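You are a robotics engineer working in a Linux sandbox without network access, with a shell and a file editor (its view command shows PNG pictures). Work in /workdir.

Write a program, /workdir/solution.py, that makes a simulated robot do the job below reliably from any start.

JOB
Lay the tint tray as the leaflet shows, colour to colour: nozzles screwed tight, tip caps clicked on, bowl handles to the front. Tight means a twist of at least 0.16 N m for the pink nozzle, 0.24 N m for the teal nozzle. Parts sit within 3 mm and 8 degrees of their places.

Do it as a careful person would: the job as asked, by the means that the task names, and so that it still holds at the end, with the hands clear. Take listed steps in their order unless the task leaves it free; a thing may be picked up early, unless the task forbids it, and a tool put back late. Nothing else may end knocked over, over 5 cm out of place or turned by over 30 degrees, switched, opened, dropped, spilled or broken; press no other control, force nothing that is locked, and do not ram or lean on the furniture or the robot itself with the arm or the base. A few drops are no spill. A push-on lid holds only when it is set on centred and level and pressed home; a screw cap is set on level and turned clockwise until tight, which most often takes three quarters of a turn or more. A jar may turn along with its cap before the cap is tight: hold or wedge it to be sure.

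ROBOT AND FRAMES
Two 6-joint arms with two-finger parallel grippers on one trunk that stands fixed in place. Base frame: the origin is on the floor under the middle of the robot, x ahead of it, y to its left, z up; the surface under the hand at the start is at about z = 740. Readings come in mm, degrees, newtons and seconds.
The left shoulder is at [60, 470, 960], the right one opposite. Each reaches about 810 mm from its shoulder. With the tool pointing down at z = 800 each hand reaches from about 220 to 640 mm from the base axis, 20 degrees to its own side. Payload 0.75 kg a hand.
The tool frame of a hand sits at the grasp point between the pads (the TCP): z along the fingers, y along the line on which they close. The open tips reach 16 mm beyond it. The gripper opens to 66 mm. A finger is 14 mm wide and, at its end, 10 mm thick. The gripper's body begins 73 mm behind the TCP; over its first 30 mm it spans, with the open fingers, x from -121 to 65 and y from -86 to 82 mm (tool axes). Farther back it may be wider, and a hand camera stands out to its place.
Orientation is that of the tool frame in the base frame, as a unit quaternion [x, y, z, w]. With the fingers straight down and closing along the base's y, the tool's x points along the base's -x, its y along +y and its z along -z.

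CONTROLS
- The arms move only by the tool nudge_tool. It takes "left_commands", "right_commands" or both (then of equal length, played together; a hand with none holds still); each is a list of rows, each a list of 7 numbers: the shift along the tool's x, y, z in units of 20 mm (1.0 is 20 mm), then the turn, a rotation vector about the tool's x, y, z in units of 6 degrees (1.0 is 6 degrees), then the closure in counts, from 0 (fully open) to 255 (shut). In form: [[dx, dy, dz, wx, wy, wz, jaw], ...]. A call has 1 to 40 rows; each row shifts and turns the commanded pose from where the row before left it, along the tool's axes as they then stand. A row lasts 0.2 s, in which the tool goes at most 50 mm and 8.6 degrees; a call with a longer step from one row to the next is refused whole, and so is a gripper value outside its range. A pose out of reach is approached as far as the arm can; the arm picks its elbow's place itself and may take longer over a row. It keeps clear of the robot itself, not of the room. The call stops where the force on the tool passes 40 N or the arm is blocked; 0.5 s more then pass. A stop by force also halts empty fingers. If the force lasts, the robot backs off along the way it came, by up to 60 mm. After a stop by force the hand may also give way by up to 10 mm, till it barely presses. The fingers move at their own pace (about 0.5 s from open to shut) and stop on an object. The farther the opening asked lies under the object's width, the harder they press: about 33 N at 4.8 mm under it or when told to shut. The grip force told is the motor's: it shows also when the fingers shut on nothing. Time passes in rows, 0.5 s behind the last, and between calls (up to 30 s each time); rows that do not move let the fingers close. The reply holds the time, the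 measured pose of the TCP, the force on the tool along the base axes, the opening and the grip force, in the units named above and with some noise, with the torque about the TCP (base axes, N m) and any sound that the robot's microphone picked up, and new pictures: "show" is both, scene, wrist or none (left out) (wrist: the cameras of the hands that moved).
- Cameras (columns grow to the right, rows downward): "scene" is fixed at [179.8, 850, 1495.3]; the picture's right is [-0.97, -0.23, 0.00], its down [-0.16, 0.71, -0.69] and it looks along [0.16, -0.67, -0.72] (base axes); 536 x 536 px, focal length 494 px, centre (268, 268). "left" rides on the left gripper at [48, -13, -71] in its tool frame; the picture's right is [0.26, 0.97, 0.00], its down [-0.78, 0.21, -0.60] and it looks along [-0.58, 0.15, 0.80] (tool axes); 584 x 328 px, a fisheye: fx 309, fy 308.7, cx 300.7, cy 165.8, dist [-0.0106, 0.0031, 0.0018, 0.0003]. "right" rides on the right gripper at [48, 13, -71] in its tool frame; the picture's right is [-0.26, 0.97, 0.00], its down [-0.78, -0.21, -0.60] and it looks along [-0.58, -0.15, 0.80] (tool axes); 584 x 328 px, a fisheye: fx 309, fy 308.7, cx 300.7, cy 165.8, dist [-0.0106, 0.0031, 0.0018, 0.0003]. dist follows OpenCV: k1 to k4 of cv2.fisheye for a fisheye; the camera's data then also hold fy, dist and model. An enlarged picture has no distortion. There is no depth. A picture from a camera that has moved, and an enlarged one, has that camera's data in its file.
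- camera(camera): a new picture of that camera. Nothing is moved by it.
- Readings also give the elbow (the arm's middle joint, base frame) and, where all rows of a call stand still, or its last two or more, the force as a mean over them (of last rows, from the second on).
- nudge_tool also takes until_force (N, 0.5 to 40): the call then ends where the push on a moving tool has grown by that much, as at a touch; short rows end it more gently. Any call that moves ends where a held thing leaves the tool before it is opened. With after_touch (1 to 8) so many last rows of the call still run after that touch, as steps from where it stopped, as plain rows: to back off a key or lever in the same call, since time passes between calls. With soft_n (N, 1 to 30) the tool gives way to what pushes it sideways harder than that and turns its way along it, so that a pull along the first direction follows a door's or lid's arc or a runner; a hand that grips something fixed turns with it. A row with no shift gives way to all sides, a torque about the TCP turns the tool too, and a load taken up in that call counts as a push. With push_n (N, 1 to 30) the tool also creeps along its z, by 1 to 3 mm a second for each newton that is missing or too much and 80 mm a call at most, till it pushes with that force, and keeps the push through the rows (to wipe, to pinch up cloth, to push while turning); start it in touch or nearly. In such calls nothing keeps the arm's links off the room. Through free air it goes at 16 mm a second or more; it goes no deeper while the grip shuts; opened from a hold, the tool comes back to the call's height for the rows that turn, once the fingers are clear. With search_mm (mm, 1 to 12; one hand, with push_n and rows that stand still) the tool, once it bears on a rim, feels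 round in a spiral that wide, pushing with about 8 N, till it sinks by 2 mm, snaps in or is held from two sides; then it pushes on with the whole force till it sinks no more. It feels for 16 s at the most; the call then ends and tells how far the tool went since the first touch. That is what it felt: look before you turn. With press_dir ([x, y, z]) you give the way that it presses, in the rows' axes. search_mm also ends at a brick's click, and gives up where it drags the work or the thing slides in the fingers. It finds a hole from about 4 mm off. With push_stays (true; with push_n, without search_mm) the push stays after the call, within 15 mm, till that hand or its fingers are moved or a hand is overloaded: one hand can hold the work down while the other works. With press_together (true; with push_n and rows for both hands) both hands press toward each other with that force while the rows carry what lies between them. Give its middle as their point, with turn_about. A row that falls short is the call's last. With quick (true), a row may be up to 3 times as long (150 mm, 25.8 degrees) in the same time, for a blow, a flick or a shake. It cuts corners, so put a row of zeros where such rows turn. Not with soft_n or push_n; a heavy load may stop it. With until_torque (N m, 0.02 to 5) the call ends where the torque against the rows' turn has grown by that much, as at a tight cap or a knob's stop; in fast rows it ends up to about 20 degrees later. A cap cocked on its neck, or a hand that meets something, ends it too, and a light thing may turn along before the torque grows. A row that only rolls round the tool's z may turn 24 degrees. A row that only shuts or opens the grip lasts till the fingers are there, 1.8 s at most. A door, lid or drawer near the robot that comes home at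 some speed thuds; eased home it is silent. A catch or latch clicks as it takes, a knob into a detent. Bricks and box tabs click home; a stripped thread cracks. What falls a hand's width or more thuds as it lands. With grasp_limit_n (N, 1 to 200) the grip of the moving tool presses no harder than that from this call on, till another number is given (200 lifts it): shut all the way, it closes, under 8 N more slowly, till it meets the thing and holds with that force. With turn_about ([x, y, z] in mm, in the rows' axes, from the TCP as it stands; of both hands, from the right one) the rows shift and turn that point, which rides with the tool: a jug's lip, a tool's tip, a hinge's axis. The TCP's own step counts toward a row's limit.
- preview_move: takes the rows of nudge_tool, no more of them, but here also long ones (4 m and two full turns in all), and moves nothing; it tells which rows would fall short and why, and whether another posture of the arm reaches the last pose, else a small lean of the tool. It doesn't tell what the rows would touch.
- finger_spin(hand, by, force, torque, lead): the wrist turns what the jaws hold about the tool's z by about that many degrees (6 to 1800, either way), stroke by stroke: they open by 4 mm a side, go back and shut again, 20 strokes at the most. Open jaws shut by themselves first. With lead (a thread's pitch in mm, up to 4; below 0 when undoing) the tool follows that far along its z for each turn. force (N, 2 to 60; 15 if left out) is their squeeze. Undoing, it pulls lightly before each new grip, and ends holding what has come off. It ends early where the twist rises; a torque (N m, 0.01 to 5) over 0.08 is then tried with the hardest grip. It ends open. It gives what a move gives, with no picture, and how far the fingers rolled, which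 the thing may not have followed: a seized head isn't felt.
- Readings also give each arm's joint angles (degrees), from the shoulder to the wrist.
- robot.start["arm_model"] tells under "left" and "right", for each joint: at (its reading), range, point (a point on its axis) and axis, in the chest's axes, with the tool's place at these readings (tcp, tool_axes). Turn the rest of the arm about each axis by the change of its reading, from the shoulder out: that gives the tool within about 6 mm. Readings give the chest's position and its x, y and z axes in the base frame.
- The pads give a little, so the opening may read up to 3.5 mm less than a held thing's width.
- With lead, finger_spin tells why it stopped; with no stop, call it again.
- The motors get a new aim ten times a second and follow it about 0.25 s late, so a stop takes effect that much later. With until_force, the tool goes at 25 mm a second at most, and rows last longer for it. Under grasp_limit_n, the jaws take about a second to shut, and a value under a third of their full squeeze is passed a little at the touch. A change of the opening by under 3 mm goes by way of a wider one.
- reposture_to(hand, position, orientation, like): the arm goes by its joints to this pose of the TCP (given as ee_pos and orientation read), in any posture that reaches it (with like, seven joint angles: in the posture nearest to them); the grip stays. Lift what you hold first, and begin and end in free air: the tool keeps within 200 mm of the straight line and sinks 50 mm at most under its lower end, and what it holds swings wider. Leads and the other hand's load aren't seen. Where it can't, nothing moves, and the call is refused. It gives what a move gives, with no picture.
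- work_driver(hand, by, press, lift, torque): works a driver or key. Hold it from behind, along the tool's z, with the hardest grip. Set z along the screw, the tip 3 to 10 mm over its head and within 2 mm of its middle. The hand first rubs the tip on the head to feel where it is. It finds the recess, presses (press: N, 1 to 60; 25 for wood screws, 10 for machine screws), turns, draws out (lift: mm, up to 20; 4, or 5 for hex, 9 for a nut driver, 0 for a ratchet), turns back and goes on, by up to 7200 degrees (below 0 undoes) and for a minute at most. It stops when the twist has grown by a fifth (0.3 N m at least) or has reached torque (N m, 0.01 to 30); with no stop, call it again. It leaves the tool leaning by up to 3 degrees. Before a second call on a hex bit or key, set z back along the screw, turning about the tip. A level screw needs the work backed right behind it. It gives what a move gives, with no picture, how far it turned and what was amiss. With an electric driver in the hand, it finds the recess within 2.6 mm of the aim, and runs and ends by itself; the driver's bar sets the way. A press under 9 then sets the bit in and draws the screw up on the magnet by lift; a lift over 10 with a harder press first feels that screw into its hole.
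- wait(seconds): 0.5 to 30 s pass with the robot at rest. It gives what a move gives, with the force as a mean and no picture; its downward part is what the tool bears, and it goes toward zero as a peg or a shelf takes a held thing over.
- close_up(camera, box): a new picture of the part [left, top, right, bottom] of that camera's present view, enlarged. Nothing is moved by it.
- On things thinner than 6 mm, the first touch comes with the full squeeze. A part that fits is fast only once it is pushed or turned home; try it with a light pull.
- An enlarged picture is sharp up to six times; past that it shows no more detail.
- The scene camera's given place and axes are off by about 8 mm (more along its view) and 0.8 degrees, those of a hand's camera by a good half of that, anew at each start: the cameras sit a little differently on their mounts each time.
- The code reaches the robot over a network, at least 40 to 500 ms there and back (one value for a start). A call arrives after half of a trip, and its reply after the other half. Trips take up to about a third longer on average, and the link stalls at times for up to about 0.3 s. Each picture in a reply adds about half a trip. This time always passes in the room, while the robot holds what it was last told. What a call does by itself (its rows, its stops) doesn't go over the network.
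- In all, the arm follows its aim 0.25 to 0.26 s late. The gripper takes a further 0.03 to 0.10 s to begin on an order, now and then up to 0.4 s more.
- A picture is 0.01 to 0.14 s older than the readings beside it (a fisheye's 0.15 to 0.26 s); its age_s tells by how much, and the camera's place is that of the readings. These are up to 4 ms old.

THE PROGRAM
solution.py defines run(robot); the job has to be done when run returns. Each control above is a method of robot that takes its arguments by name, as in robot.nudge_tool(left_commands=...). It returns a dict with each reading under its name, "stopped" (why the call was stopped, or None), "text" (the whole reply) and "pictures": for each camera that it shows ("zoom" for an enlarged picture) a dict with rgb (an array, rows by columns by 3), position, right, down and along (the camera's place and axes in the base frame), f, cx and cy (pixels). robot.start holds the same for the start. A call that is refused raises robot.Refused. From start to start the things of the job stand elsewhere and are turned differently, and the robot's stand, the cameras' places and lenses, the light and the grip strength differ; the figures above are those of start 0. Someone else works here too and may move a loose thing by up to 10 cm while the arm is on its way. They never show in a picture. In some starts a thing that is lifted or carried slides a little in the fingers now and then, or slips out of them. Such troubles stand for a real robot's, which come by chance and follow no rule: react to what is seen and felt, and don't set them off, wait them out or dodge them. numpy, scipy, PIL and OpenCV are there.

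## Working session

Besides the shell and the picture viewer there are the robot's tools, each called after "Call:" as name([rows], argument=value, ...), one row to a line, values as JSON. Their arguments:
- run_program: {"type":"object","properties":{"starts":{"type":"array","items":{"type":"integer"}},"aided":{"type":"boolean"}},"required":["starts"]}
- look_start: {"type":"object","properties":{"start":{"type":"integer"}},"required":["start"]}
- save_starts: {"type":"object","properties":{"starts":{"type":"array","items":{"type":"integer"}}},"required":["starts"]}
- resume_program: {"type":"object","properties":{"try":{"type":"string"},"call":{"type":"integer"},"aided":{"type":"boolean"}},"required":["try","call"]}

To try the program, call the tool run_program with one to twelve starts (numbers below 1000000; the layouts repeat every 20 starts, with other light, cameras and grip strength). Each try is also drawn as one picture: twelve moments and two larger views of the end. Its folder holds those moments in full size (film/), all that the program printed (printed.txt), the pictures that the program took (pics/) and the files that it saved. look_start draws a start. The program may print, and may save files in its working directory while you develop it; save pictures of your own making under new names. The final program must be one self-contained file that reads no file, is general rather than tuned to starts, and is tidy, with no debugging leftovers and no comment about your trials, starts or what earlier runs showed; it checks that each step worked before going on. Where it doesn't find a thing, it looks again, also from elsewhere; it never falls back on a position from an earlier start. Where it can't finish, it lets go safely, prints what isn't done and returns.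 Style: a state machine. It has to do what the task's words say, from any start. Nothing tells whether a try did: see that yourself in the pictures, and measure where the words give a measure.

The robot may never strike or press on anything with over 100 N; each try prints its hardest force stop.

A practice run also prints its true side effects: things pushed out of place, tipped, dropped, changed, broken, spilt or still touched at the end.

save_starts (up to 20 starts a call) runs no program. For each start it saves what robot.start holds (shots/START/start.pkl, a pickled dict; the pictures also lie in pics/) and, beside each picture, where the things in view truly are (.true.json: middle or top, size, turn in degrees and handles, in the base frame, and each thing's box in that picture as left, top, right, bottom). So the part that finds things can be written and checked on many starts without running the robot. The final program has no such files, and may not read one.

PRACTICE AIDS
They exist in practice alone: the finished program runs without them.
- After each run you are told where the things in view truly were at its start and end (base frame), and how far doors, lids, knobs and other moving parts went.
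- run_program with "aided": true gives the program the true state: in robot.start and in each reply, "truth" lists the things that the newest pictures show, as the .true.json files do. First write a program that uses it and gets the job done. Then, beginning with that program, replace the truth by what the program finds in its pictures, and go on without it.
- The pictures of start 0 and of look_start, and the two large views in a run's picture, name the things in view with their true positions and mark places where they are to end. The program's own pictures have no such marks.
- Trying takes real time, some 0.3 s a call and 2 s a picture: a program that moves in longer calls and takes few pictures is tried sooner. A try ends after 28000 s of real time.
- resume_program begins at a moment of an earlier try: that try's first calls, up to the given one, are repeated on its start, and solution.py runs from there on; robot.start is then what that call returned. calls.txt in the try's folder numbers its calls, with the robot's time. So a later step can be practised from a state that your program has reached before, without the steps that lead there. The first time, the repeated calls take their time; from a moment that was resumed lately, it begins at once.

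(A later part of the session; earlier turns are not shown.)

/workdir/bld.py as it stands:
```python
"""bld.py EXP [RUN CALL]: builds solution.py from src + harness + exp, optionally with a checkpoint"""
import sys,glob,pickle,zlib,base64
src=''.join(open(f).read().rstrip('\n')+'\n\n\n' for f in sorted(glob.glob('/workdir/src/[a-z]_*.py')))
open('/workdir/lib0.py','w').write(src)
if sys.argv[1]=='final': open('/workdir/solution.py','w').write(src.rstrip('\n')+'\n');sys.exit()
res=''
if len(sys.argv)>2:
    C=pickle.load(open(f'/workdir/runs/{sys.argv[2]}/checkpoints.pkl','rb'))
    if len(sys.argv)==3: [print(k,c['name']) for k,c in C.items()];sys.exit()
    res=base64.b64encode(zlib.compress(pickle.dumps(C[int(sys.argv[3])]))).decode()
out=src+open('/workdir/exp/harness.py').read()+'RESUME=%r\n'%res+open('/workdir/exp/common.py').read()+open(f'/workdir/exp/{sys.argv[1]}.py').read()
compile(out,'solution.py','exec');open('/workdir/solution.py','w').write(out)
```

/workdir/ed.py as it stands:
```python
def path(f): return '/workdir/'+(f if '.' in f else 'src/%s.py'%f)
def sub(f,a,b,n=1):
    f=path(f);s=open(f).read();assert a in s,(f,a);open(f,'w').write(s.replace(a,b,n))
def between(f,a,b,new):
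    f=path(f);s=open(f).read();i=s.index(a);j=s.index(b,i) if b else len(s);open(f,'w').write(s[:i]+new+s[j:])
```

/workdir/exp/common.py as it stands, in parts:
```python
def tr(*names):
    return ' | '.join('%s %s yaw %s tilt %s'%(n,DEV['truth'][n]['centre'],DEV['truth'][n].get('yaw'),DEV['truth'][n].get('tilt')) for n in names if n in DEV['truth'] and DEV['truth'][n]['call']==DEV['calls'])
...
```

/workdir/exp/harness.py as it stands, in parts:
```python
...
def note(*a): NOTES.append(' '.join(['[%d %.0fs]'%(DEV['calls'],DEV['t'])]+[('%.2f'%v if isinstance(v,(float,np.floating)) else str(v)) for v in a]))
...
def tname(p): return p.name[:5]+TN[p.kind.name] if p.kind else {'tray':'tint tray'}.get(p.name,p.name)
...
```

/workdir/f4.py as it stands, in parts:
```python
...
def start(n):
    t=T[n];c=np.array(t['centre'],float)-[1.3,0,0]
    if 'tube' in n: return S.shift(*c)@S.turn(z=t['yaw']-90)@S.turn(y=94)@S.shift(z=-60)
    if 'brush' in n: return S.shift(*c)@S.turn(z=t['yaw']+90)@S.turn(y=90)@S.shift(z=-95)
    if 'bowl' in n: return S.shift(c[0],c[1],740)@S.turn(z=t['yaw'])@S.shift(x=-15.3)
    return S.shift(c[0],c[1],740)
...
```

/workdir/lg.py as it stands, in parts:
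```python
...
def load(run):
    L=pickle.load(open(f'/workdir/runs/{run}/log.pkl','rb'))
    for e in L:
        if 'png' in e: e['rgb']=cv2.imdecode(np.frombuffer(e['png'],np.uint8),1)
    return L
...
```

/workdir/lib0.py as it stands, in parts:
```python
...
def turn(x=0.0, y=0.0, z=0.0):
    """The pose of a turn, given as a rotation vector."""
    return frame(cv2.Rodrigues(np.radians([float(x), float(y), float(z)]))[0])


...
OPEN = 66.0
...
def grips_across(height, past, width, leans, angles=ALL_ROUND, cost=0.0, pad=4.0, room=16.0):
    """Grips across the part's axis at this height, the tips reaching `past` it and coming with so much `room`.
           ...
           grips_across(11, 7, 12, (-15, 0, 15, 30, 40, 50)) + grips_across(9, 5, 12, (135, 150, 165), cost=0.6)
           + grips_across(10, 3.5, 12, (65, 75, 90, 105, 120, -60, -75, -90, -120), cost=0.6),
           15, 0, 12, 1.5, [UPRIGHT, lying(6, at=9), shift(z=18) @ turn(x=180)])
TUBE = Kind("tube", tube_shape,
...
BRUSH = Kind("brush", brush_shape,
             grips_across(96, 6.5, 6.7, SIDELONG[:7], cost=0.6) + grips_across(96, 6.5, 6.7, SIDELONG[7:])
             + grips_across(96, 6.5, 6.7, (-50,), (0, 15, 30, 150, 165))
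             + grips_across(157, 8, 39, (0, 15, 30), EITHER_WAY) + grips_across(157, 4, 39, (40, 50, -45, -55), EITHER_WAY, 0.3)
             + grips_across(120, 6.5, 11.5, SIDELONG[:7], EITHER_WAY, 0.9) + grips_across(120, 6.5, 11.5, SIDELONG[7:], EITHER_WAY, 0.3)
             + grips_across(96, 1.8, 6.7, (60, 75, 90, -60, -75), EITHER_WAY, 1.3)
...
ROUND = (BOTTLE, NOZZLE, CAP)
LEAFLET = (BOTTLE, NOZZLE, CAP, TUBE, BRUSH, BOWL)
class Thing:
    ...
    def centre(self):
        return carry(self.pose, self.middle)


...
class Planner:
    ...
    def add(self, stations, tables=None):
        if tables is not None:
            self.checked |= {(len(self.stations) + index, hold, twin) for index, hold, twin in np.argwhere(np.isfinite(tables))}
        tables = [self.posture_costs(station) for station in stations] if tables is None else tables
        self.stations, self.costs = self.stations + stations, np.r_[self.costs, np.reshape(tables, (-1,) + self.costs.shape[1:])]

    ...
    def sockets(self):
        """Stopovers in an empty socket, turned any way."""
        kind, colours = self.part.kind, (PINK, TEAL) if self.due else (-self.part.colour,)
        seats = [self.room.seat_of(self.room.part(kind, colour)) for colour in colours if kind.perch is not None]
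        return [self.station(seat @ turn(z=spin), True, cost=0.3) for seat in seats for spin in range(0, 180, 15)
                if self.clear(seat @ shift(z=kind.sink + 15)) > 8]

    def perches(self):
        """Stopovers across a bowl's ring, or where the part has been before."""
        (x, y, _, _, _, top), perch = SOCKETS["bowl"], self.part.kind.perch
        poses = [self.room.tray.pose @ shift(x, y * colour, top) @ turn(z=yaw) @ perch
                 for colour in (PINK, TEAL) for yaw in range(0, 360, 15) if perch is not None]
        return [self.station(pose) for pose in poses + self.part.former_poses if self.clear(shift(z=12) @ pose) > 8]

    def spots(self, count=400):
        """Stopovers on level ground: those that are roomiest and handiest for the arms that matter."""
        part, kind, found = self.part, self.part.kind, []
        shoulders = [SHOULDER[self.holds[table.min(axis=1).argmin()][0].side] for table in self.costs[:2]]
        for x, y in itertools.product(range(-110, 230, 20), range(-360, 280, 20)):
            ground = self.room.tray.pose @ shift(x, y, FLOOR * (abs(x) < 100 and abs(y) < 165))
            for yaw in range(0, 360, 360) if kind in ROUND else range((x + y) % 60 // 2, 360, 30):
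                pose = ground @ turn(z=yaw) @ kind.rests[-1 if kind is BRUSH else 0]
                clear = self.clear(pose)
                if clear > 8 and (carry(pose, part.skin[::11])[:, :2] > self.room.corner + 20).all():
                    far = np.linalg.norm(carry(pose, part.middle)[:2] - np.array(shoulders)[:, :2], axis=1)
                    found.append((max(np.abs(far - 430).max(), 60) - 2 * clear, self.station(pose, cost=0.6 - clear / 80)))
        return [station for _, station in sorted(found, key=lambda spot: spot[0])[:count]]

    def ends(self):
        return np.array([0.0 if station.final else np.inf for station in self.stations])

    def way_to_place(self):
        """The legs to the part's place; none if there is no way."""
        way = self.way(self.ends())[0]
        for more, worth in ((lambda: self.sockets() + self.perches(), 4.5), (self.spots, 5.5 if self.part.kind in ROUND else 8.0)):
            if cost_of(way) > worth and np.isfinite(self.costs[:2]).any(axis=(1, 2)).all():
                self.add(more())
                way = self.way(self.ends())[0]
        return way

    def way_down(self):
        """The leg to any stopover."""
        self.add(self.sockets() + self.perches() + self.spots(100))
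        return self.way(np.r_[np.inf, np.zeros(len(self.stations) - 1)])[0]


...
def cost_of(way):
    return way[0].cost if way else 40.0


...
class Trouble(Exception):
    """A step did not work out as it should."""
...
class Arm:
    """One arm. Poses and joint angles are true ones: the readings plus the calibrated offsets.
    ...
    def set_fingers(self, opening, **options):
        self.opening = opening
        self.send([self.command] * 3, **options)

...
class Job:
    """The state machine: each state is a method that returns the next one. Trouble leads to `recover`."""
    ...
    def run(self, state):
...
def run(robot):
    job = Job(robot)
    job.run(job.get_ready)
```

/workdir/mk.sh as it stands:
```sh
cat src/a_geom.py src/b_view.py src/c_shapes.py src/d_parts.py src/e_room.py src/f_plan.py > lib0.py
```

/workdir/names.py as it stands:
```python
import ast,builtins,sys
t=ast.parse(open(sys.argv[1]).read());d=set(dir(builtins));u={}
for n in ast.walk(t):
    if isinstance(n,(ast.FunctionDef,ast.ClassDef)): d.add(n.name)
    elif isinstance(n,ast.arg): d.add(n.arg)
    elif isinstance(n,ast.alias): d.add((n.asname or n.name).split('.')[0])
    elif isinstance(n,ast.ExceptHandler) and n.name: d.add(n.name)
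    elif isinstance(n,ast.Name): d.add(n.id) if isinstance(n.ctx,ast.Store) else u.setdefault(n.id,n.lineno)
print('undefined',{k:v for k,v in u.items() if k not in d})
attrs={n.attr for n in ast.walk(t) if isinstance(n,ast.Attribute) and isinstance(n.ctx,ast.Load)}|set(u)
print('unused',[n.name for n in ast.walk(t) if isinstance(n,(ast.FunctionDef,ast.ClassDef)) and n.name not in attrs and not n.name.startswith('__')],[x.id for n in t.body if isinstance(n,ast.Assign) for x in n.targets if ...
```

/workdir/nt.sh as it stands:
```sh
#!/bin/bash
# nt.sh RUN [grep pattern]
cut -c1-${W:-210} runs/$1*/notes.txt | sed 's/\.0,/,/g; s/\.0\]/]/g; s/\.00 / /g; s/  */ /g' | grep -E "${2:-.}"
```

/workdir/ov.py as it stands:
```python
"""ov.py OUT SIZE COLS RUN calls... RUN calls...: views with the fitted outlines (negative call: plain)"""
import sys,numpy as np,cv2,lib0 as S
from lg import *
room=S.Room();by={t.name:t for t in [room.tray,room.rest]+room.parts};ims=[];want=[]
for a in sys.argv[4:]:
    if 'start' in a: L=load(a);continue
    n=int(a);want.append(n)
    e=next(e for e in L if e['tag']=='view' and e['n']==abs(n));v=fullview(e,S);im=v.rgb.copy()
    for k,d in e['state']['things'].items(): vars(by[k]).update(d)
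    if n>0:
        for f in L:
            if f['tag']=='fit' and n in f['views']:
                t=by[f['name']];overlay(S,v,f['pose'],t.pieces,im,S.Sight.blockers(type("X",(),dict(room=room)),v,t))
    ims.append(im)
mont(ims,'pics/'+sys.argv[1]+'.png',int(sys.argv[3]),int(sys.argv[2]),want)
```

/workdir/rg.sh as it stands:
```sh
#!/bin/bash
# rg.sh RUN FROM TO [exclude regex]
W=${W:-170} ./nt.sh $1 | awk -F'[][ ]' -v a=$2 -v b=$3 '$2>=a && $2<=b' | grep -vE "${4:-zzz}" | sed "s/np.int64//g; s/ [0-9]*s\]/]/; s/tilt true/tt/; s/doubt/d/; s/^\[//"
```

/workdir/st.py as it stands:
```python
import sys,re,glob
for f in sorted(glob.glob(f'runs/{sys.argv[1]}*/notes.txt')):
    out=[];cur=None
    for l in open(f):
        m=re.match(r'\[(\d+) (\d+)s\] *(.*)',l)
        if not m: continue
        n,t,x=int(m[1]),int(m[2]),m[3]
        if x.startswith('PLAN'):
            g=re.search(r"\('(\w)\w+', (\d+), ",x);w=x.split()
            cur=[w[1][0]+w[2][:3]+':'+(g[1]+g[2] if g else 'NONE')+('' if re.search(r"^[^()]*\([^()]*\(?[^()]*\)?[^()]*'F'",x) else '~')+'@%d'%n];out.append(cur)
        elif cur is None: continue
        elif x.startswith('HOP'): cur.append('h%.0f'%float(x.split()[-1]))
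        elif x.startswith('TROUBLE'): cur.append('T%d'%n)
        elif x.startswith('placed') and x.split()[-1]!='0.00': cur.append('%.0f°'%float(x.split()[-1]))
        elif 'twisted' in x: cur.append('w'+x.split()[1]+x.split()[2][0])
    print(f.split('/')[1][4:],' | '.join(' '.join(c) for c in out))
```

```bash
cd /workdir; export OMP_NUM_THREADS=1 OPENBLAS_NUM_THREADS=1; cat > e10b.py <<'E'
from ed import *
sub('f_plan','''    def spots(self, count=400):
        """Stopovers on level ground: those that are roomiest and handiest for the arms that matter."""
        part, kind, found = self.part, self.part.kind, []
''','''    def spots(self, count=400, on_side=False):
        """Stopovers on level ground: those that are roomiest and handiest for the arms that matter."""
        part, kind, found = self.part, self.part.kind, []
        rest = kind.rests[1 if on_side or kind is BRUSH else 0]
''')
sub('f_plan','''            for yaw in range(0, 360, 360) if kind in ROUND else range((x + y) % 60 // 2, 360, 30):
                pose = ground @ turn(z=yaw) @ kind.rests[-1 if kind is BRUSH else 0]
''','''            for yaw in (0,) if kind in ROUND and not on_side else range((x + y) % 60 // 2, 360, 30):
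                pose = ground @ turn(z=yaw) @ rest
''')
between('f_plan','''        way = self.way(self.ends())[0]
        for more, worth''','''    def way_down''','''        way, round_part = self.way(self.ends())[0], self.part.kind in ROUND
        stages = [(lambda: self.sockets() + self.perches(), 4.5), (self.spots, 5.5 if round_part else 8.0)]
        if round_part and self.part.pose[2, 2] < 0.9:
            stages.append((functools.partial(self.spots, on_side=True), 8.0))
        for more, worth in stages:
            if cost_of(way) > worth and np.isfinite(self.costs[:2]).any(axis=(1, 2)).all():
                self.add(more())
                way = self.way(self.ends())[0]
        return way

''')
sub('c_shapes' if 0 else 'd_parts','''           + grips_across(10, 3.5, 12, (65, 75, 90, 105, 120, -60, -75, -90, -120), cost=0.6),''','''           + grips_across(10, 3.5, 12, (65, 75, 90, 105, 120, -60, -75, -90, -120), cost=0.6)
           + grips_across(10, 2.0, 12, (55, 65, 80, 100, 125, -55, -65, -80, -100, -125), cost=1.8, room=10),''')
E
python e10b.py; cat > exp/z3.py <<'E'
def work(robot,c):
    job=Job(robot)
    rng=np.random.default_rng(int(abs(robot.start['left_ee_pos'][0]*10)))
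    kinds=list(rng.choice(6,2,replace=False))
    todo={job.room.part(LEAFLET[k],int(rng.choice([1,-1]))).name:rng.uniform(.15,.9) for k in kinds};note('WILL DROP',todo)
    _follow=Arm.follow
    def follow(s,path,extra=0.0):
        if s.load and s.load.name in todo and sys._getframe(1).f_code.co_name=='travel' and len(path)>6 and job.leg.end.final:
            _follow(s,path[:max(2,int(len(path)*todo.pop(s.load.name)))])
            s.set_fingers(OPEN);s.set_fingers(0.0);s.robot.camera(camera='scene');note('DROPPED',s.load.name,s.load.centre(),tr(tname(s.load)))
            raise Trouble('dropped on purpose')
        _follow(s,path,extra)
    Arm.follow=follow
    job.run(job.get_ready)
E
python bld.py z3; (python p8.py bot 12 1) > o1.txt 2>&1 & (python p8.py noz 12 1; python p8.py tip 12 1) > o2.txt 2>&1; wait; cat o1.txt o2.txt | cut -c1-140
```

```text
0 9 teal bottle rest 1 [ 382. -182.] rel [  48. -376.] hd 94 4.2 r4>s 2s
1 6 teal bottle rest 1 [624. -79.] rel [ 258. -135.] hd 174 9.0 r21>s 5s
2 3 pink bottle rest 1 [ 566. -233.] rel [ 178. -286.] hd 164 4.6 r4>s 2s
3 4 teal bottle rest 1 [561.  65.] rel [ 236. -145.] hd -96 FAIL(0,555) 2s
4 1 teal bottle rest 1 [606. -35.] rel [ 187. -162.] hd -162 2.7 r4>s 2s
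5 5 pink bottle rest 1 [578. -43.] rel [ 203. -103.] hd -145 4.8 r25>s 2s
6 13 pink bottle rest 1 [663. -74.] rel [ 250. -135.] hd 124 FAIL(0,439) 2s
7 3 teal bottle rest 1 [ 601. -106.] rel [ 218. -161.] hd 69 9.9 r14>-27,0,29 r11>s 6s
8 7 teal bottle rest 1 [ 728. -279.] rel [ 238. -349.] hd -179 5.5 r20>s 2s
9 5 pink bottle rest 1 [523. -80.] rel [ 148. -140.] hd -95 3.9 r6>s 2s
10 14 pink bottle rest 1 [ 652. -239.] rel [ 211. -302.] hd 39 FAIL(0,448) 2s
11 2 teal bottle rest 1 [519. -37.] rel [162. -99.] hd 120 2.9 l11>s 2s
0 9 teal nozzle rest 2 [456.  20.] rel [ 122. -174.] hd -166 4.6 l14>s 1s
1 16 pink nozzle rest 2 [ 527. -102.] rel [ 176. -142.] hd 94 7.6 r10>-40,-4,22 l14>s 8s
2 4 pink nozzle rest 2 [483.  30.] rel [ 158. -180.] hd -165 3.5 l14>s 1s
3 18 pink nozzle rest 2 [484.  17.] rel [ 116. -122.] hd -114 10.2 r15>-59,-217,15 l13>s 6s
4 15 teal nozzle rest 2 [ 479. -110.] rel [ 139. -264.] hd -148 FAIL(0,153) 1s
5 17 pink nozzle rest 2 [561.  13.] rel [ 196. -130.] hd 137 3.8 l14>s 1s
6 12 pink nozzle rest 1 [550. -76.] rel [ 151. -186.] hd -17 7.2 r17>-75,-211,15 r5>s 5s
7 16 pink nozzle rest 2 [ 464. -157.] rel [ 115. -201.] hd -144 6.0 r8>s 1s
8 0 pink nozzle rest 1 [432.  19.] rel [  88. -186.] hd 139 3.7 l14>s 1s
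9 2 pink nozzle rest 2 [ 514. -140.] rel [ 154. -201.] hd -138 7.7 r15>-77,-12,22 l14>s 8s
10 12 pink nozzle rest 1 [567. -59.] rel [ 168. -169.] hd -19 7.8 r10>-75,-211,15 r5>s 3s
11 12 pink nozzle rest 1 [556. -37.] rel [ 157. -147.] hd -159 4.6 r6>s 1s
0 9 teal tip cap rest 2 [359. -23.] rel [  25. -217.] hd 55 FAIL(19,267) 21s
1 2 teal tip cap rest 2 [489. -31.] rel [132. -92.] hd -68 FAIL(5,261) 18s
2 9 pink tip cap rest 1 [383.  76.] rel [  49. -118.] hd -176 6.7 l18>s 4s
3 19 teal tip cap rest 2 [362. -24.] rel [  29. -235.] hd 80 FAIL(24,248) 30s
4 12 pink tip cap rest 1 [421.  -1.] rel [  22. -111.] hd -130 4.6 r14>s 2s
5 4 teal tip cap rest 2 [517.  -7.] rel [ 192. -217.] hd 122 FAIL(4,272) 18s
6 17 pink tip cap rest 2 [445. -42.] rel [  84. -193.] hd 62 FAIL(9,271) 30s
7 12 pink tip cap rest 2 [405.  -9.] rel [   6. -119.] hd 138 11.2 r27>-30,-200,6 l14>s 32s
8 17 pink tip cap rest 2 [439. -76.] rel [  81. -226.] hd 45 FAIL(19,260) 25s
9 2 pink tip cap rest 1 [471.   9.] rel [116. -51.] hd 131 FAIL(0,312) 3s
10 5 pink tip cap rest 2 [ 410. -129.] rel [  35. -189.] hd 51 FAIL(13,288) 21s
11 18 pink tip cap rest 2 [403.  23.] rel [  34. -120.] hd -84 FAIL(14,282) 37s
```

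```bash
cd /workdir; export OMP_NUM_THREADS=1 OPENBLAS_NUM_THREADS=1; python - <<'E'
from ed import *
sub('d_parts','(55, 65, 80, 100, 125, -55, -65, -80, -100, -125)','(55, 65, 80, 100, 125, 135, -55, -65, -80, -100, -125, -135)')
E
python bld.py z3; python names.py solution.py
```

```text
undefined {}
unused ['tpose', 'restore'] []
```

Call:
run_program(starts=[60,67,72,42,44,55], aided=true)

```text
start 60: the program ran to its end; ended at 2703 s after 1318 calls; force stops 0; side effects: none; picture: runs/036_start60/film.png
truly, at the start (base frame, mm): tint tray middle [331.0, 198.0, 766.0], turned -86.0 degrees; pink colour bowl middle [473.0, 460.0, 766.0], turned -20.0 degrees; pink banded bottle middle [527.0, -76.0, 797.0], turned 173.0 degrees; pink tint tube middle [223.0, -71.0, 750.0], turned -3.0 degrees; pink colour brush middle [483.0, 210.0, 753.0], turned 180.0 degrees; teal colour bowl middle [285.0, 491.0, 766.0], turned 21.0 degrees; teal banded bottle middle [557.0, 1.0, 797.0], turned 98.0 degrees; teal tint tube middle [313.0, -88.0, 750.0], turned 3.0 degrees; teal colour brush middle [536.0, 179.0, 753.0], turned 180.0 degrees; pink nozzle middle [458.0, -11.0, 765.0], turned -88.0 degrees; pink tip cap middle [405.0, -39.0, 749.0], turned -85.0 degrees; teal nozzle middle [456.0, -110.0, 765.0], turned -66.0 degrees; teal tip cap middle [390.0, -134.0, 749.0], turned -130.0 degrees; brush rest middle [509.0, 194.0, 745.0], turned -91.0 degrees; tint tray leaflet middle [687.0, 320.0, 873.0], turned -89.0 degrees
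truly, at the end (base frame, mm): tint tray middle [331.0, 198.0, 766.0], turned -86.0 degrees; pink colour bowl middle [473.0, 467.0, 766.0], turned 11.0 degrees; pink banded bottle middle [389.0, 238.0, 804.0], turned -29.0 degrees; pink tint tube middle [391.0, 294.0, 807.0], turned 4.0 degrees; pink colour brush middle [383.0, 341.0, 842.0], turned -176.0 degrees; teal colour bowl middle [285.0, 114.0, 773.0], turned -176.0 degrees; teal banded bottle middle [396.0, 166.0, 804.0], turned 83.0 degrees; teal tint tube middle [403.0, 110.0, 807.0], turned -176.0 degrees; teal colour brush middle [402.0, 60.0, 842.0], turned -176.0 degrees; pink nozzle middle [389.0, 239.0, 872.0], turned -1.0 degrees; pink tip cap middle [389.0, 239.0, 895.0], turned -70.0 degrees; teal nozzle middle [396.0, 166.0, 872.0], turned 47.0 degrees; teal tip cap middle [396.0, 166.0, 895.0], turned -111.0 degrees; pink mailer right front ear middle [254.0, 863.0, 741.0], turned to -0.0 degrees (shut 90.0, open 0.0); pink mailer right inner wall middle [335.0, 784.0, 741.0], turned to -0.0 degrees (shut 90.0, open 0.0); pink mailer right wall top middle [335.0, 817.0, 741.0], turned to -0.0 degrees (shut 90.0, open 0.0)
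truly, parts that move: pink mailer right front ear turns from 90 (shut) to 0 (open) degrees: -0 at the start, -0 to -0 on the way, -0 at the end; pink mailer right inner wall turns from 90 (shut) to 0 (open) degrees: -0 at the start, -0 to -0 on the way, -0 at the end; pink mailer right wall top turns from 90 (shut) to 0 (open) degrees: -0 at the start, -0 to -0 on the way, -0 at the end; shampoo bottle flip lid turns from 0 (shut) to 150 (open) degrees: -0 at the start, -0 to -0 on the way, -0 at the end; pink mailer right lid wing turns from 90 (shut) to 0 (open) degrees: 0 at the start, 0 to 0 on the way, 0 at the end
Trouble: dropped on purpose
Trouble: dropped on purpose
Trouble: the pink bowl is not where it was
Trouble: the pink bowl is not where it was
Trouble: the pink bowl is not where it was
Trouble: the pink bowl is not where it was
Trouble: the pink bowl is not where it was
Trouble: the pink bowl is not where it was
Trouble: the pink bowl is not where it was
Not done: pink bowl

start 67: the program ran to its end; ended at 2015 s after 1253 calls; force stops 0; side effects: none; picture: runs/036_start67/film.png
truly, at the start (base frame, mm): tint tray middle [472.0, 57.0, 766.0], turned -87.0 degrees; pink colour bowl middle [640.0, 413.0, 766.0], turned 13.0 degrees; pink banded bottle middle [666.0, -72.0, 797.0], turned -38.0 degrees; pink tint tube middle [399.0, -211.0, 750.0], turned 9.0 degrees; pink colour brush middle [639.0, 143.0, 753.0], turned -175.0 degrees; teal colour bowl middle [464.0, 338.0, 766.0], turned 23.0 degrees; teal banded bottle middle [655.0, -227.0, 797.0], turned 70.0 degrees; teal tint tube middle [471.0, -201.0, 750.0], turned 0.0 degrees; teal colour brush middle [695.0, 117.0, 753.0], turned -175.0 degrees;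 pink nozzle middle [630.0, -143.0, 765.0], turned -122.0 degrees; pink tip cap middle [517.0, -164.0, 749.0], turned -4.0 degrees; teal nozzle middle [557.0, -170.0, 765.0], turned -87.0 degrees; teal tip cap middle [574.0, -217.0, 749.0], turned 122.0 degrees
truly, at the end (base frame, mm): tint tray middle [470.0, 56.0, 766.0], turned -88.0 degrees; pink colour bowl middle [417.0, 133.0, 773.0], turned -175.0 degrees; pink banded bottle middle [532.0, 94.0, 804.0], turned -133.0 degrees; pink tint tube middle [533.0, 150.0, 807.0], turned 2.0 degrees; pink colour brush middle [527.0, 197.0, 842.0], turned 4.0 degrees; teal colour bowl middle [422.0, -27.0, 773.0], turned -176.0 degrees; teal banded bottle middle [534.0, 23.0, 804.0], turned 33.0 degrees; teal tint tube middle [540.0, -34.0, 807.0], turned -179.0 degrees; teal colour brush middle [695.0, 117.0, 753.0], turned -179.0 degrees; pink nozzle middle [532.0, 94.0, 872.0], turned 108.0 degrees; pink tip cap middle [532.0, 94.0, 895.0], turned -1.0 degrees; teal nozzle middle [534.0, 23.0, 872.0], turned -88.0 degrees; teal tip cap middle [534.0, 23.0, 895.0], turned -148.0 degrees
truly, parts that move: third shampoo bottle flip lid turns from 0 (shut) to 150 (open) degrees: -0 at the start, -0 to -0 on the way, -0 at the end; pink mailer right inner wall turns from 90 (shut) to 0 (open) degrees: -0 at the start, -0 to -0 on the way, -0 at the end; pink mailer right wall top turns from 90 (shut) to 0 (open) degrees: -0 at the start, -0 to -0 on the way, -0 at the end
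Trouble: dropped on purpose
Trouble: dropped on purpose
Trouble: there is no way to carry the teal brush
Trouble: there is no way to carry the teal brush
Not done: teal brush

start 72: the program ran to its end; ended at 2545 s after 1398 calls; force stops 0; side effects: none; picture: runs/036_start72/film.png
truly, at the start (base frame, mm): tint tray middle [399.0, 110.0, 766.0], turned -90.0 degrees; pink colour bowl middle [588.0, 415.0, 766.0], turned -49.0 degrees; pink banded bottle middle [641.0, -111.0, 797.0], turned 23.0 degrees; pink tint tube middle [343.0, -190.0, 750.0], turned -4.0 degrees; pink colour brush middle [586.0, 91.0, 753.0], turned 172.0 degrees; teal colour bowl middle [410.0, 405.0, 766.0], turned -176.0 degrees; teal banded bottle middle [670.0, -206.0, 797.0], turned 45.0 degrees; teal tint tube middle [423.0, -152.0, 750.0], turned -5.0 degrees; teal colour brush middle [635.0, 54.0, 753.0], turned 172.0 degrees; pink nozzle middle [566.0, -59.0, 765.0], turned -103.0 degrees; pink tip cap middle [474.0, -129.0, 749.0], turned -85.0 degrees; teal nozzle middle [543.0, -220.0, 765.0], turned -109.0 degrees; teal tip cap middle [521.0, -124.0, 749.0], turned -65.0 degrees; brush rest middle [611.0, 73.0, 745.0], turned -98.0 degrees
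truly, at the end (base frame, mm): tint tray middle [398.0, 111.0, 766.0], turned -90.0 degrees; pink colour bowl middle [347.0, 190.0, 773.0], turned 179.0 degrees; pink banded bottle middle [461.0, 146.0, 804.0], turned -27.0 degrees; pink tint tube middle [465.0, 202.0, 807.0], turned -1.0 degrees; pink colour brush middle [461.0, 250.0, 842.0], turned 0.0 degrees; teal colour bowl middle [346.0, 30.0, 773.0], turned 179.0 degrees; teal banded bottle middle [460.0, 74.0, 804.0], turned -36.0 degrees; teal tint tube middle [464.0, 18.0, 807.0], turned 178.0 degrees; teal colour brush middle [460.0, -28.0, 842.0], turned 175.0 degrees; pink nozzle middle [461.0, 146.0, 872.0], turned -76.0 degrees; pink tip cap middle [461.0, 146.0, 895.0], turned 9.0 degrees; teal nozzle middle [460.0, 74.0, 872.0], turned -92.0 degrees; teal tip cap middle [460.0, 74.0, 895.0], turned 11.0 degrees; pink mailer right front ear middle [355.0, 762.0, 741.0], turned to -0.0 degrees (shut 90.0, open 0.0)
truly, parts that move: pink mailer right inner wall turns from 90 (shut) to 0 (open) degrees: -0 at the start, -0 to -0 on the way, -0 at the end; pink mailer right front ear turns from 90 (shut) to 0 (open) degrees: -0 at the start, -0 to -0 on the way, -0 at the end; third shampoo bottle flip lid turns from 0 (shut) to 150 (open) degrees: -0 at the start, -0 to -0 on the way, -0 at the end; pink mailer right wall top turns from 90 (shut) to 0 (open) degrees: -0 at the start, -0 to -0 on the way, -0 at the end
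Trouble: dropped on purpose
Trouble: dropped on purpose
The tray is laid.

start 42: the program ran to its end; ended at 2319 s after 1393 calls; force stops 0; side effects: none; picture: runs/036_start42/film.png
truly, at the start (base frame, mm): tint tray middle [353.0, 56.0, 766.0], turned -88.0 degrees; pink colour bowl middle [538.0, 395.0, 766.0], turned -15.0 degrees; pink banded bottle middle [594.0, -240.0, 797.0], turned 135.0 degrees; pink tint tube middle [287.0, -200.0, 750.0], turned 15.0 degrees; pink colour brush middle [543.0, 132.0, 753.0], turned 170.0 degrees; teal colour bowl middle [350.0, 356.0, 766.0], turned 30.0 degrees; teal banded bottle middle [543.0, -64.0, 797.0], turned 90.0 degrees; teal tint tube middle [373.0, -198.0, 750.0], turned 3.0 degrees; teal colour brush middle [590.0, 93.0, 753.0], turned 170.0 degrees; pink nozzle middle [569.0, -128.0, 765.0], turned -122.0 degrees; pink tip cap middle [464.0, -188.0, 749.0], turned 100.0 degrees; teal nozzle middle [503.0, -142.0, 765.0], turned 171.0 degrees; teal tip cap middle [528.0, -192.0, 749.0], turned -59.0 degrees; brush rest middle [567.0, 112.0, 745.0], turned -100.0 degrees
truly, at the end (base frame, mm): tint tray middle [352.0, 56.0, 766.0], turned -88.0 degrees; pink colour bowl middle [298.0, 133.0, 773.0], turned -177.0 degrees; pink banded bottle middle [413.0, 95.0, 804.0], turned 80.0 degrees; pink tint tube middle [415.0, 150.0, 807.0], turned 2.0 degrees; pink colour brush middle [408.0, 200.0, 842.0], turned 2.0 degrees; teal colour bowl middle [304.0, -27.0, 773.0], turned -174.0 degrees; teal banded bottle middle [416.0, 23.0, 804.0], turned -61.0 degrees; teal tint tube middle [422.0, -33.0, 807.0], turned -178.0 degrees; teal colour brush middle [418.0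, -81.0, 842.0], turned -180.0 degrees; pink nozzle middle [413.0, 95.0, 872.0], turned 168.0 degrees; pink tip cap middle [413.0, 95.0, 895.0], turned -117.0 degrees; teal nozzle middle [416.0, 23.0, 872.0], turned -164.0 degrees; teal tip cap middle [416.0, 23.0, 895.0], turned 67.0 degrees; pink mailer right front ear middle [305.0, 712.0, 741.0], turned to -0.0 degrees (shut 90.0, open 0.0); pink mailer front wall middle [303.0, 820.0, 741.0], turned to 0.0 degrees (shut 90.0, open 0.0); pink mailer right outer wall middle [385.0, 701.0, 741.0], turned to -0.0 degrees (shut 90.0, open 0.0)
truly, parts that move: pink mailer right inner wall turns from 90 (shut) to 0 (open) degrees: -0 at the start, -0 to -0 on the way, -0 at the end; pink mailer right front ear turns from 90 (shut) to 0 (open) degrees: -0 at the start, -0 to -0 on the way, -0 at the end; pink mailer front wall turns from 90 (shut) to 0 (open) degrees: 0 at the start, 0 to 0 on the way, 0 at the end; pink mailer right wall top turns from 90 (shut) to 0 (open) degrees: -0 at the start, -0 to -0 on the way, -0 at the end; pink mailer right outer wall turns from 90 (shut) to 0 (open) degrees: -0 at the start, -0 to -0 on the way, -0 at the end; pink mailer right lid wing turns from 90 (shut) to 0 (open) degrees: 0 at the start, 0 to 0 on the way, 0 at the end
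Trouble: dropped on purpose
Trouble: dropped on purpose
The tray is laid.

start 44: the program ran to its end; ended at 3065 s after 1388 calls; force stops 0; side effects: none; picture: runs/036_start44/film.png
truly, at the start (base frame, mm): tint tray middle [325.0, 210.0, 766.0], turned -90.0 degrees; pink colour bowl middle [509.0, 491.0, 766.0], turned -21.0 degrees; pink banded bottle middle [582.0, -71.0, 797.0], turned -148.0 degrees; pink tint tube middle [242.0, -83.0, 750.0], turned -3.0 degrees; pink colour brush middle [507.0, 257.0, 753.0], turned 176.0 degrees; teal colour bowl middle [322.0, 515.0, 766.0], turned -88.0 degrees; teal banded bottle middle [631.0, 69.0, 797.0], turned -119.0 degrees; teal tint tube middle [327.0, -42.0, 750.0], turned -5.0 degrees; teal colour brush middle [558.0, 223.0, 753.0], turned 176.0 degrees; pink nozzle middle [499.0, 67.0, 765.0], turned -85.0 degrees; pink tip cap middle [438.0, 20.0, 749.0], turned -93.0 degrees; teal nozzle middle [423.0, -35.0, 765.0], turned -58.0 degrees; teal tip cap middle [475.0, -23.0, 749.0], turned -105.0 degrees; brush rest middle [533.0, 240.0, 745.0], turned -95.0 degrees
truly, at the end (base frame, mm): tint tray middle [325.0, 210.0, 766.0], turned -90.0 degrees; pink colour bowl middle [273.0, 291.0, 773.0], turned 176.0 degrees; pink banded bottle middle [387.0, 246.0, 804.0], turned 25.0 degrees; pink tint tube middle [391.0, 302.0, 807.0], turned 0.0 degrees; pink colour brush middle [322.0, 378.0, 759.0], turned 126.0 degrees; teal colour bowl middle [273.0, 131.0, 773.0], turned 179.0 degrees; teal banded bottle middle [387.0, 173.0, 804.0], turned -135.0 degrees; teal tint tube middle [391.0, 118.0, 807.0], turned -180.0 degrees; teal colour brush middle [385.0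, 68.0, 842.0], turned 178.0 degrees; pink nozzle middle [387.0, 246.0, 872.0], turned -176.0 degrees; pink tip cap middle [387.0, 246.0, 895.0], turned 130.0 degrees; teal nozzle middle [387.0, 173.0, 872.0], turned 13.0 degrees; teal tip cap middle [387.0, 173.0, 895.0], turned -12.0 degrees; pink mailer right front ear middle [254.0, 863.0, 741.0], turned to -0.0 degrees (shut 90.0, open 0.0); pink mailer right inner wall middle [335.0, 784.0, 741.0], turned to -0.0 degrees (shut 90.0, open 0.0); pink mailer right wall top middle [335.0, 817.0, 741.0], turned to -0.0 degrees (shut 90.0, open 0.0)
truly, parts that move: pink mailer right front ear turns from 90 (shut) to 0 (open) degrees: -0 at the start, -0 to -0 on the way, -0 at the end; pink mailer right inner wall turns from 90 (shut) to 0 (open) degrees: -0 at the start, -0 to -0 on the way, -0 at the end; pink mailer right wall top turns from 90 (shut) to 0 (open) degrees: -0 at the start, -0 to -0 on the way, -0 at the end
Trouble: dropped on purpose
Trouble: dropped on purpose
Trouble: the fingers did not close on the teal brush
Not done: pink brush

start 55: the program ran to its end; ended at 2906 s after 1687 calls; force stops 0; side effects: none; picture: runs/036_start55/film.png
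truly, at the start (base frame, mm): tint tray middle [331.0, 149.0, 766.0], turned -88.0 degrees; pink colour bowl middle [469.0, 451.0, 766.0], turned -8.0 degrees; pink banded bottle middle [605.0, -92.0, 797.0], turned 50.0 degrees; pink tint tube middle [247.0, -110.0, 750.0], turned -12.0 degrees; pink colour brush middle [478.0, 175.0, 753.0], turned -180.0 degrees; teal colour bowl middle [304.0, 437.0, 766.0], turned 88.0 degrees; teal banded bottle middle [635.0, 75.0, 797.0], turned 136.0 degrees; teal tint tube middle [321.0, -101.0, 750.0], turned 0.0 degrees; teal colour brush middle [532.0, 145.0, 753.0], turned -180.0 degrees; pink nozzle middle [524.0, -28.0, 765.0], turned 14.0 degrees; pink tip cap middle [482.0, 19.0, 749.0], turned -104.0 degrees; teal nozzle middle [437.0, -130.0, 765.0], turned -101.0 degrees; teal tip cap middle [380.0, -168.0, 749.0], turned -119.0 degrees; brush rest middle [505.0, 160.0, 745.0], turned -90.0 degrees
truly, at the end (base frame, mm): tint tray middle [332.0, 148.0, 766.0], turned -88.0 degrees; pink colour bowl middle [279.0, 226.0, 773.0], turned -177.0 degrees; pink banded bottle middle [393.0, 187.0, 804.0], turned -172.0 degrees; pink tint tube middle [396.0, 242.0, 807.0], turned 2.0 degrees; pink colour brush middle [329.0, 40.0, 761.0], turned 92.0 degrees; teal colour bowl middle [283.0, 66.0, 773.0], turned -176.0 degrees; teal banded bottle middle [395.0, 115.0, 804.0], turned -65.0 degrees; teal tint tube middle [401.0, 58.0, 807.0], turned -178.0 degrees; teal colour brush middle [398.0, 8.0, 842.0], turned 179.0 degrees; pink nozzle middle [393.0, 187.0, 872.0], turned 17.0 degrees; pink tip cap middle [393.0, 187.0, 895.0], turned -99.0 degrees; teal nozzle middle [395.0, 115.0, 872.0], turned -167.0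 degrees; teal tip cap middle [395.0, 115.0, 895.0], turned 7.0 degrees; pink mailer right front ear middle [254.0, 813.0, 741.0], turned to -0.0 degrees (shut 90.0, open 0.0); pink mailer right inner wall middle [335.0, 734.0, 741.0], turned to -0.0 degrees (shut 90.0, open 0.0); pink mailer right wall top middle [335.0, 767.0, 741.0], turned to -0.0 degrees (shut 90.0, open 0.0)
truly, parts that move: pink mailer right front ear turns from 90 (shut) to 0 (open) degrees: -0 at the start, -0 to -0 on the way, -0 at the end; pink mailer right inner wall turns from 90 (shut) to 0 (open) degrees: -0 at the start, -0 to -0 on the way, -0 at the end; pink mailer right wall top turns from 90 (shut) to 0 (open) degrees: -0 at the start, -0 to -0 on the way, -0 at the end; shampoo bottle flip lid turns from 0 (shut) to 150 (open) degrees: -0 at the start, -0 to -0 on the way, -0 at the end
Trouble: dropped on purpose
Trouble: the pink brush is not where it was
Not done: pink brush
```

```bash
cd /workdir; python st.py 036; for s in 60 67 72 42 44 55; do ./nt.sh 036_start$s 'DROPPED|END|heard' | grep -v snap | cut -c1-190; done
```

```text
start42 pbot:r3@63 h-1 | tbot:r1@127 T152 | tbot:r9~@163 h2 | tbot:l6~@231 h0 | tbot:l0@279 h1 | tnoz:r0@334 h15 h15 h15 h15 h15 h15 h15 h15 h15 h15 h7 w0T w0T | pnoz:r4@616 T638 | pnoz:r3@649 h13 h6 w0F w0T w0T | ttip:r0@787 h2 | ptip:r3@843 h-1 | ttub:r27~@882 h1 9° | ttub:r13@931 h-1 0° | ptub:r37~@986 h2 20° | ptub:l1@1031 h-0 -0° | tbru:l13@1078 h1 -2° | pbru:l3~@1159 h1 76° | pbru:l14@1238 h-1 -1° | pbow:l5@1293 h1 0° | tbow:l6@1342 h0 0°
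start44 tbot:l3@61 h0 | pbot:l4@125 h-0 | tnoz:l0@183 h6 w0F w0T w0F w1T | pnoz:l0@318 T341 | pnoz:l7@352 h6 w0T w0T | ptip:l1@466 h0 | ttip:l3@516 h1 | ttub:l21~@563 h-0 20° | ttub:l1~@611 h-1 1° | ttub:l30@667 h-2 0° | ptub:r37~@711 h1 -88° | ptub:l18~@765 h1 16° | ptub:l30@831 h-1 0° | pbru:l7~@885 h3 29° | pbru:l14@958 T987 | tbru:l0@1111 T1134 | tbru:l7@1147 h3 -3° | tbow:l0@1203 h3 -1° | pbow:l5@1250 h17 h14 h16 h16 h3 -0°
start55 pbru:l8~@62 h-0 -3° | tbot:l3@102 h1 | pbot:l46~@158 | tbru:l59~@252 h0 74° | tbru:l7~@299 h2 -38° | pbot:l4@348 h1 | pnoz:l4@401 h14 h7 w0T w0T | tnoz:r4@524 T548 | tnoz:l2@559 h14 h14 h14 h7 w0T w0F w1T | ptip:l2@724 h-0 | ttip:r4@766 h-0 | ttub:r20~@821 h7 h7 h6 h6 h5 h5 h5 h5 h2 -10° | ttub:l2~@998 T1001 | ttub:l18~@1120 h0 -16° | ttub:l30@1174 h-1 | ptub:r43~@1224 h4 16° | ptub:l15@1278 h-0 3° | tbru:l7@1346 h2 -3° | pbow:l5@1411 h1 | tbow:l2@1465 h14 h13 h15 h9 h6 2° | ptub:l30@1629 h-2 0°
start60 tbot:l2@61 h1 | pbot:l3@115 h1 | pnoz:l0@165 h5 w0F w0T w0T | tnoz:l4@280 h13 h13 h13 h13 h6 w0F w0T w0T | ptip:l2@465 h-0 | ttip:l3@512 T541 | ttip:l2@554 h-1 | ttub:l37~@597 h-3 -24° | ttub:l13~@635 h-0 -28° | ttub:l30@684 h-1 -0° | ptub:l48~@732 h-3 42° | ptub:l3~@781 h-1 -22° | ptub:l1@822 h-0 -0° | tbru:l13@875 h2 1° | pbru:l42~@935 h3 -73° | pbru:l14@997 h0 0° | pbow:l6@1056 T1082 | pbow:l1~@1094 T1098 | pbow:l5~@1133 T1137 | pbow:l5@1143 T1147 | pbow:l4~@1153 h2 156° | pbow:l2@1203 T1211 | pbow:l7@1222 T1226 | pbow:l6@1232 T1240 | pbow:l3@1252 T1256 | tbow:l2@1264 h-1 0°
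start67 pbot:r3@63 h0 | tbot:r2@124 h-0 | tnoz:r3@179 h14 h13 h13 h6 w0T w0T | pnoz:r5@384 T408 | pnoz:r4~@420 h1 | pnoz:l0@469 h14 h14 h7 w0T w0T | ttip:r4@625 h2 | ptip:r1~@683 h5 h4 h4 h4 | ptip:l2@752 T778 | ptip:l4@789 h2 | ptub:r26~@837 h-3 -90° | ptub:l0@884 h-1 -0° | ttub:r20~@946 h-2 10° | ttub:r0@987 h-1 -0° | pbru:l50~@1033 h0 -84° | pbru:l13@1076 h2 1° | tbru:NONE~@1140 T1140 | tbru:NONE~@1146 T1146 | tbow:l1@1152 h1 -0° | pbow:l5@1200 h0 3°
start72 pbru:l10~@63 h1 11° | tbru:l41~@111 h3 -23° | pbot:r3@170 h28 h-1 | tbot:r4@261 h-0 | tnoz:r4@314 h6 w0F w0T w0T | pnoz:r4~@434 h1 | pnoz:l1@490 T515 | pnoz:l14@526 h14 h6 w0F w0T w0T | ttip:r3@656 h-1 | ptip:r1~@710 h-7 | ptip:l2@753 h1 | ptub:r41~@798 h-0 4° | ptub:l14@847 h-1 -1° | ttub:r36~@911 h-7 -73° | ttub:r17@958 h17 h-1 -1° | pbru:l13@1032 h1 -7° | pbru:l14@1098 h1 0° | tbru:l13@1163 h2 -3° | tbow:l5@1231 h1 -1° | pbow:l1@1283 T1308 | pbow:l4@1341 h-0 -1°
[539 1084s] text: heard: thud
[541 1088s] DROPPED teal tip cap [370.09 -69.15 881.04] teal tip cap [377, -73, 749] yaw -136.0 tilt 0
[1080 2041s] text: heard: thud
[1082 2044s] DROPPED pink bowl [282.12 346.44 935. ] pink colour bowl [310, 335, 778] yaw -111.0 tilt 13
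[1318 2702s] END cpu 542
[406 698s] text: heard: thud
[408 700s] DROPPED pink nozzle [ 631.17 -152.16 903.51] pink nozzle [632, -146, 765] yaw -122.0 tilt 0
[776 1275s] text: heard: thud
[778 1277s] DROPPED pink tip cap [486.12 77.5 929.58] pink tip cap [487, 85, 756] yaw 34.0 tilt 0
[1253 2015s] END cpu 312
[515 978s] DROPPED pink nozzle [425.42 149.88 923.11] pink nozzle [395, 155, 763] yaw -87.0 tilt 88
[1306 2329s] text: heard: thud
[1308 2331s] DROPPED pink bowl [363.03 253.22 909. ] pink colour bowl [388, 245, 777] yaw -132.0 tilt 11
[1398 2544s] END cpu 477
[150 333s] text: heard: thud
[152 336s] DROPPED teal bottle [434.85 -25.62 931.66] teal banded bottle [519, 15, 761] yaw -89.0 tilt 91
[636 1094s] text: heard: thud
[638 1097s] DROPPED pink nozzle [ 567.31 -121.97 901.48] pink nozzle [564, -124, 765] yaw -122.0 tilt 0
[1393 2319s] END cpu 322
[339 782s] text: heard: thud
[341 785s] DROPPED pink nozzle [430.48 192.35 919.49] pink nozzle [471, 194, 758] yaw 80.0 tilt 83
[985 2057s] text: heard: thud
[987 2060s] DROPPED pink brush [ 332.72 305.44 1015.22] pink colour brush [322, 377, 759] yaw 125.0 tilt 100
[1388 3065s] END cpu 531
[546 987s] text: heard: thud
[548 989s] DROPPED teal nozzle [421.19 -37.54 901.32] teal nozzle [420, -39, 765] yaw -74.0 tilt 0
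[1687 2906s] END cpu 1013
```

```bash
cd /workdir; export OMP_NUM_THREADS=1 OPENBLAS_NUM_THREADS=1; ./rg.sh 036_start42 334 520 'cand|weak|  find| find |STATE|fit tray|pushed' | grep -vE 'fit (pink|teal [tb][iru])' | cut -c1-130 | head -60; python ov.py t 400 3 036_start42 $(./nt.sh 036_start42 'fit teal bottle' | awk -F'[][ ]' '$2>345 && $2<480{print $2}' | sed -n '2p;3p;6p') 036_start60 $(./nt.sh 036_start60 'fit teal bottle' | awk -F'[][ ]' '$2>295 && $2<400{print $2}' | sed -n '2p;3p') 036_start67 $(./nt.sh 036_start67 'fit teal bottle' | awk -F'[][ ]' '$2>200 && $2<300{print $2}' | sed -n '2p')
```

```text
334] fit teal bottle OK n [112] sup 1 moved [ 0.71 -1.26 -1.13] 0.5deg d 0.4 err [ 1.66 1.69 -0.02] tt 0 mine 0.2
334] placed teal bottle True 0.00
334] PLAN teal nozzle [('right', 0, (270), 2.6, 'F')]
337] fit teal nozzle OK n [23] sup 0.88 moved [ 0.26 -0.5 -0.06] 0.1deg d 1.2 err [ 1.55 1.67 -1.1 ] tt 0 mine 0.5
339] fit teal nozzle OK n [71] sup 0.96 moved [-0.01 0.07 0.52] 0.3deg d 0.8 err [ 1.54 1.74 -0.58] tt 0 mine 0.4
343] fit teal nozzle OK n [50] sup 0.86 moved [-0.1 -0.2 -0.15] 0.3deg d 0.8 err [ 1.44 1.54 -0.73] tt 0 mine 0.3
345] miss [ 0.18 0.47 -0.42] 21
346] gap 30.20
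351] fit teal nozzle OK n [42] sup 0.76 moved [ 0.29 -0.27 -0.12] 0.1deg d 0.3 err [ 1.28 1.49 -1.78] tt 1 mine 0.6
354] fit teal nozzle OK n [18] sup 0.72 moved [-0.11 -0.11 0.07] 0.1deg d 0.4 err [ 1.76 1.25 -0.55] tt 0 mine 0.3
355] fit teal nozzle OK n [36] sup 0.86 moved [ 0.05 -0.06 0.04] 0.1deg d 0.3 err [ 1.82 1.3 -0.42] tt 0 mine 0.2
360] miss [ 0.03 -0.06 0.73] 8
361] fit teal nozzle OK n [32] sup 0.91 moved [0.04 0.01 0.03] 0.0deg d 0.3 err [ 2.2 1.32 -1.2 ] tt 0 mine 0.5
367] miss [ 0.02 -0.4 0.25] 6
374] HOP 0 0 height 14.60
377] fit teal nozzle OK n [28] sup 0.90 moved [-0.02 -0.02 0.02] 0.1deg d 0.3 err [ 1.66 1.34 -0.65] tt 0 mine 0.8
378] miss [-0.01 0.1 0.52] 6
387] HOP 1 0 height 14.60
390] fit teal nozzle OK n [29] sup 0.94 moved [-0.07 -0.05 0.02] 0.1deg d 0.3 err [ 2.28 0.92 -0.36] tt 0 mine 0.5
391] miss [0.19 0.38 0.6 ] 8
398] HOP -1 0 height 14.68
401] fit teal nozzle OK n [26] sup 0.90 moved [-0.07 -0.04 0.03] 0.1deg d 0.3 err [ 2.04 1.03 -0.61] tt 1 mine 1.0
409] miss [-0.01 -0.22 -0.53] 13
419] HOP 0 0 height 15.31
422] fit teal nozzle OK n [29] sup 0.94 moved [ 0.02 -0.05 0.01] 0.2deg d 0.3 err [ 2.26 1.29 -0.86] tt 0 mine 0.4
424] miss [-0.12 -0.04 -1.48] 10
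434] HOP 2 0 height 14.54
437] fit teal nozzle OK n [30] sup 0.91 moved [-0. -0.01 0.01] 0.1deg d 0.3 err [ 1.93 1.07 -1.23] tt 1 mine 0.6
441] miss [-0.27 0.22 0.03] 12
450] HOP 0 1 height 14.84
453] fit teal nozzle OK n [31] sup 0.94 moved [-0.02 -0.04 0.01] 0.2deg d 0.3 err [ 1.54 1.7 -0.77] tt 0 mine 0.7
458] miss [-0.35 -0.09 -0.23] 12
466] HOP 0 -1 height 14.62
469] fit teal nozzle OK n [30] sup 0.91 moved [ 0.02 -0.01 0.01] 0.2deg d 0.3 err [ 1.51 1.02 -0.61] tt 0 mine 0.5
477] miss [-0.17 -0.15 0.69] 14
486] HOP 1 1 height 14.75
489] fit teal nozzle OK n [31] sup 0.94 moved [ 0.05 -0.03 0.01] 0.2deg d 0.3 err [ 1.68 0.95 -1.29] tt 1 mine 0.8
497] miss [-0.1 0.37 -0.57] 15
510] HOP 1 -1 height 14.79
513] fit teal nozzle OK n [32] sup 0.94 moved [ 0.06 -0. 0.01] 0.2deg d 0.3 err [ 2.04 1.14 -1.51] tt 0 mine 0.7
520] miss [-0.09 0.32 -0.2 ] 18
```

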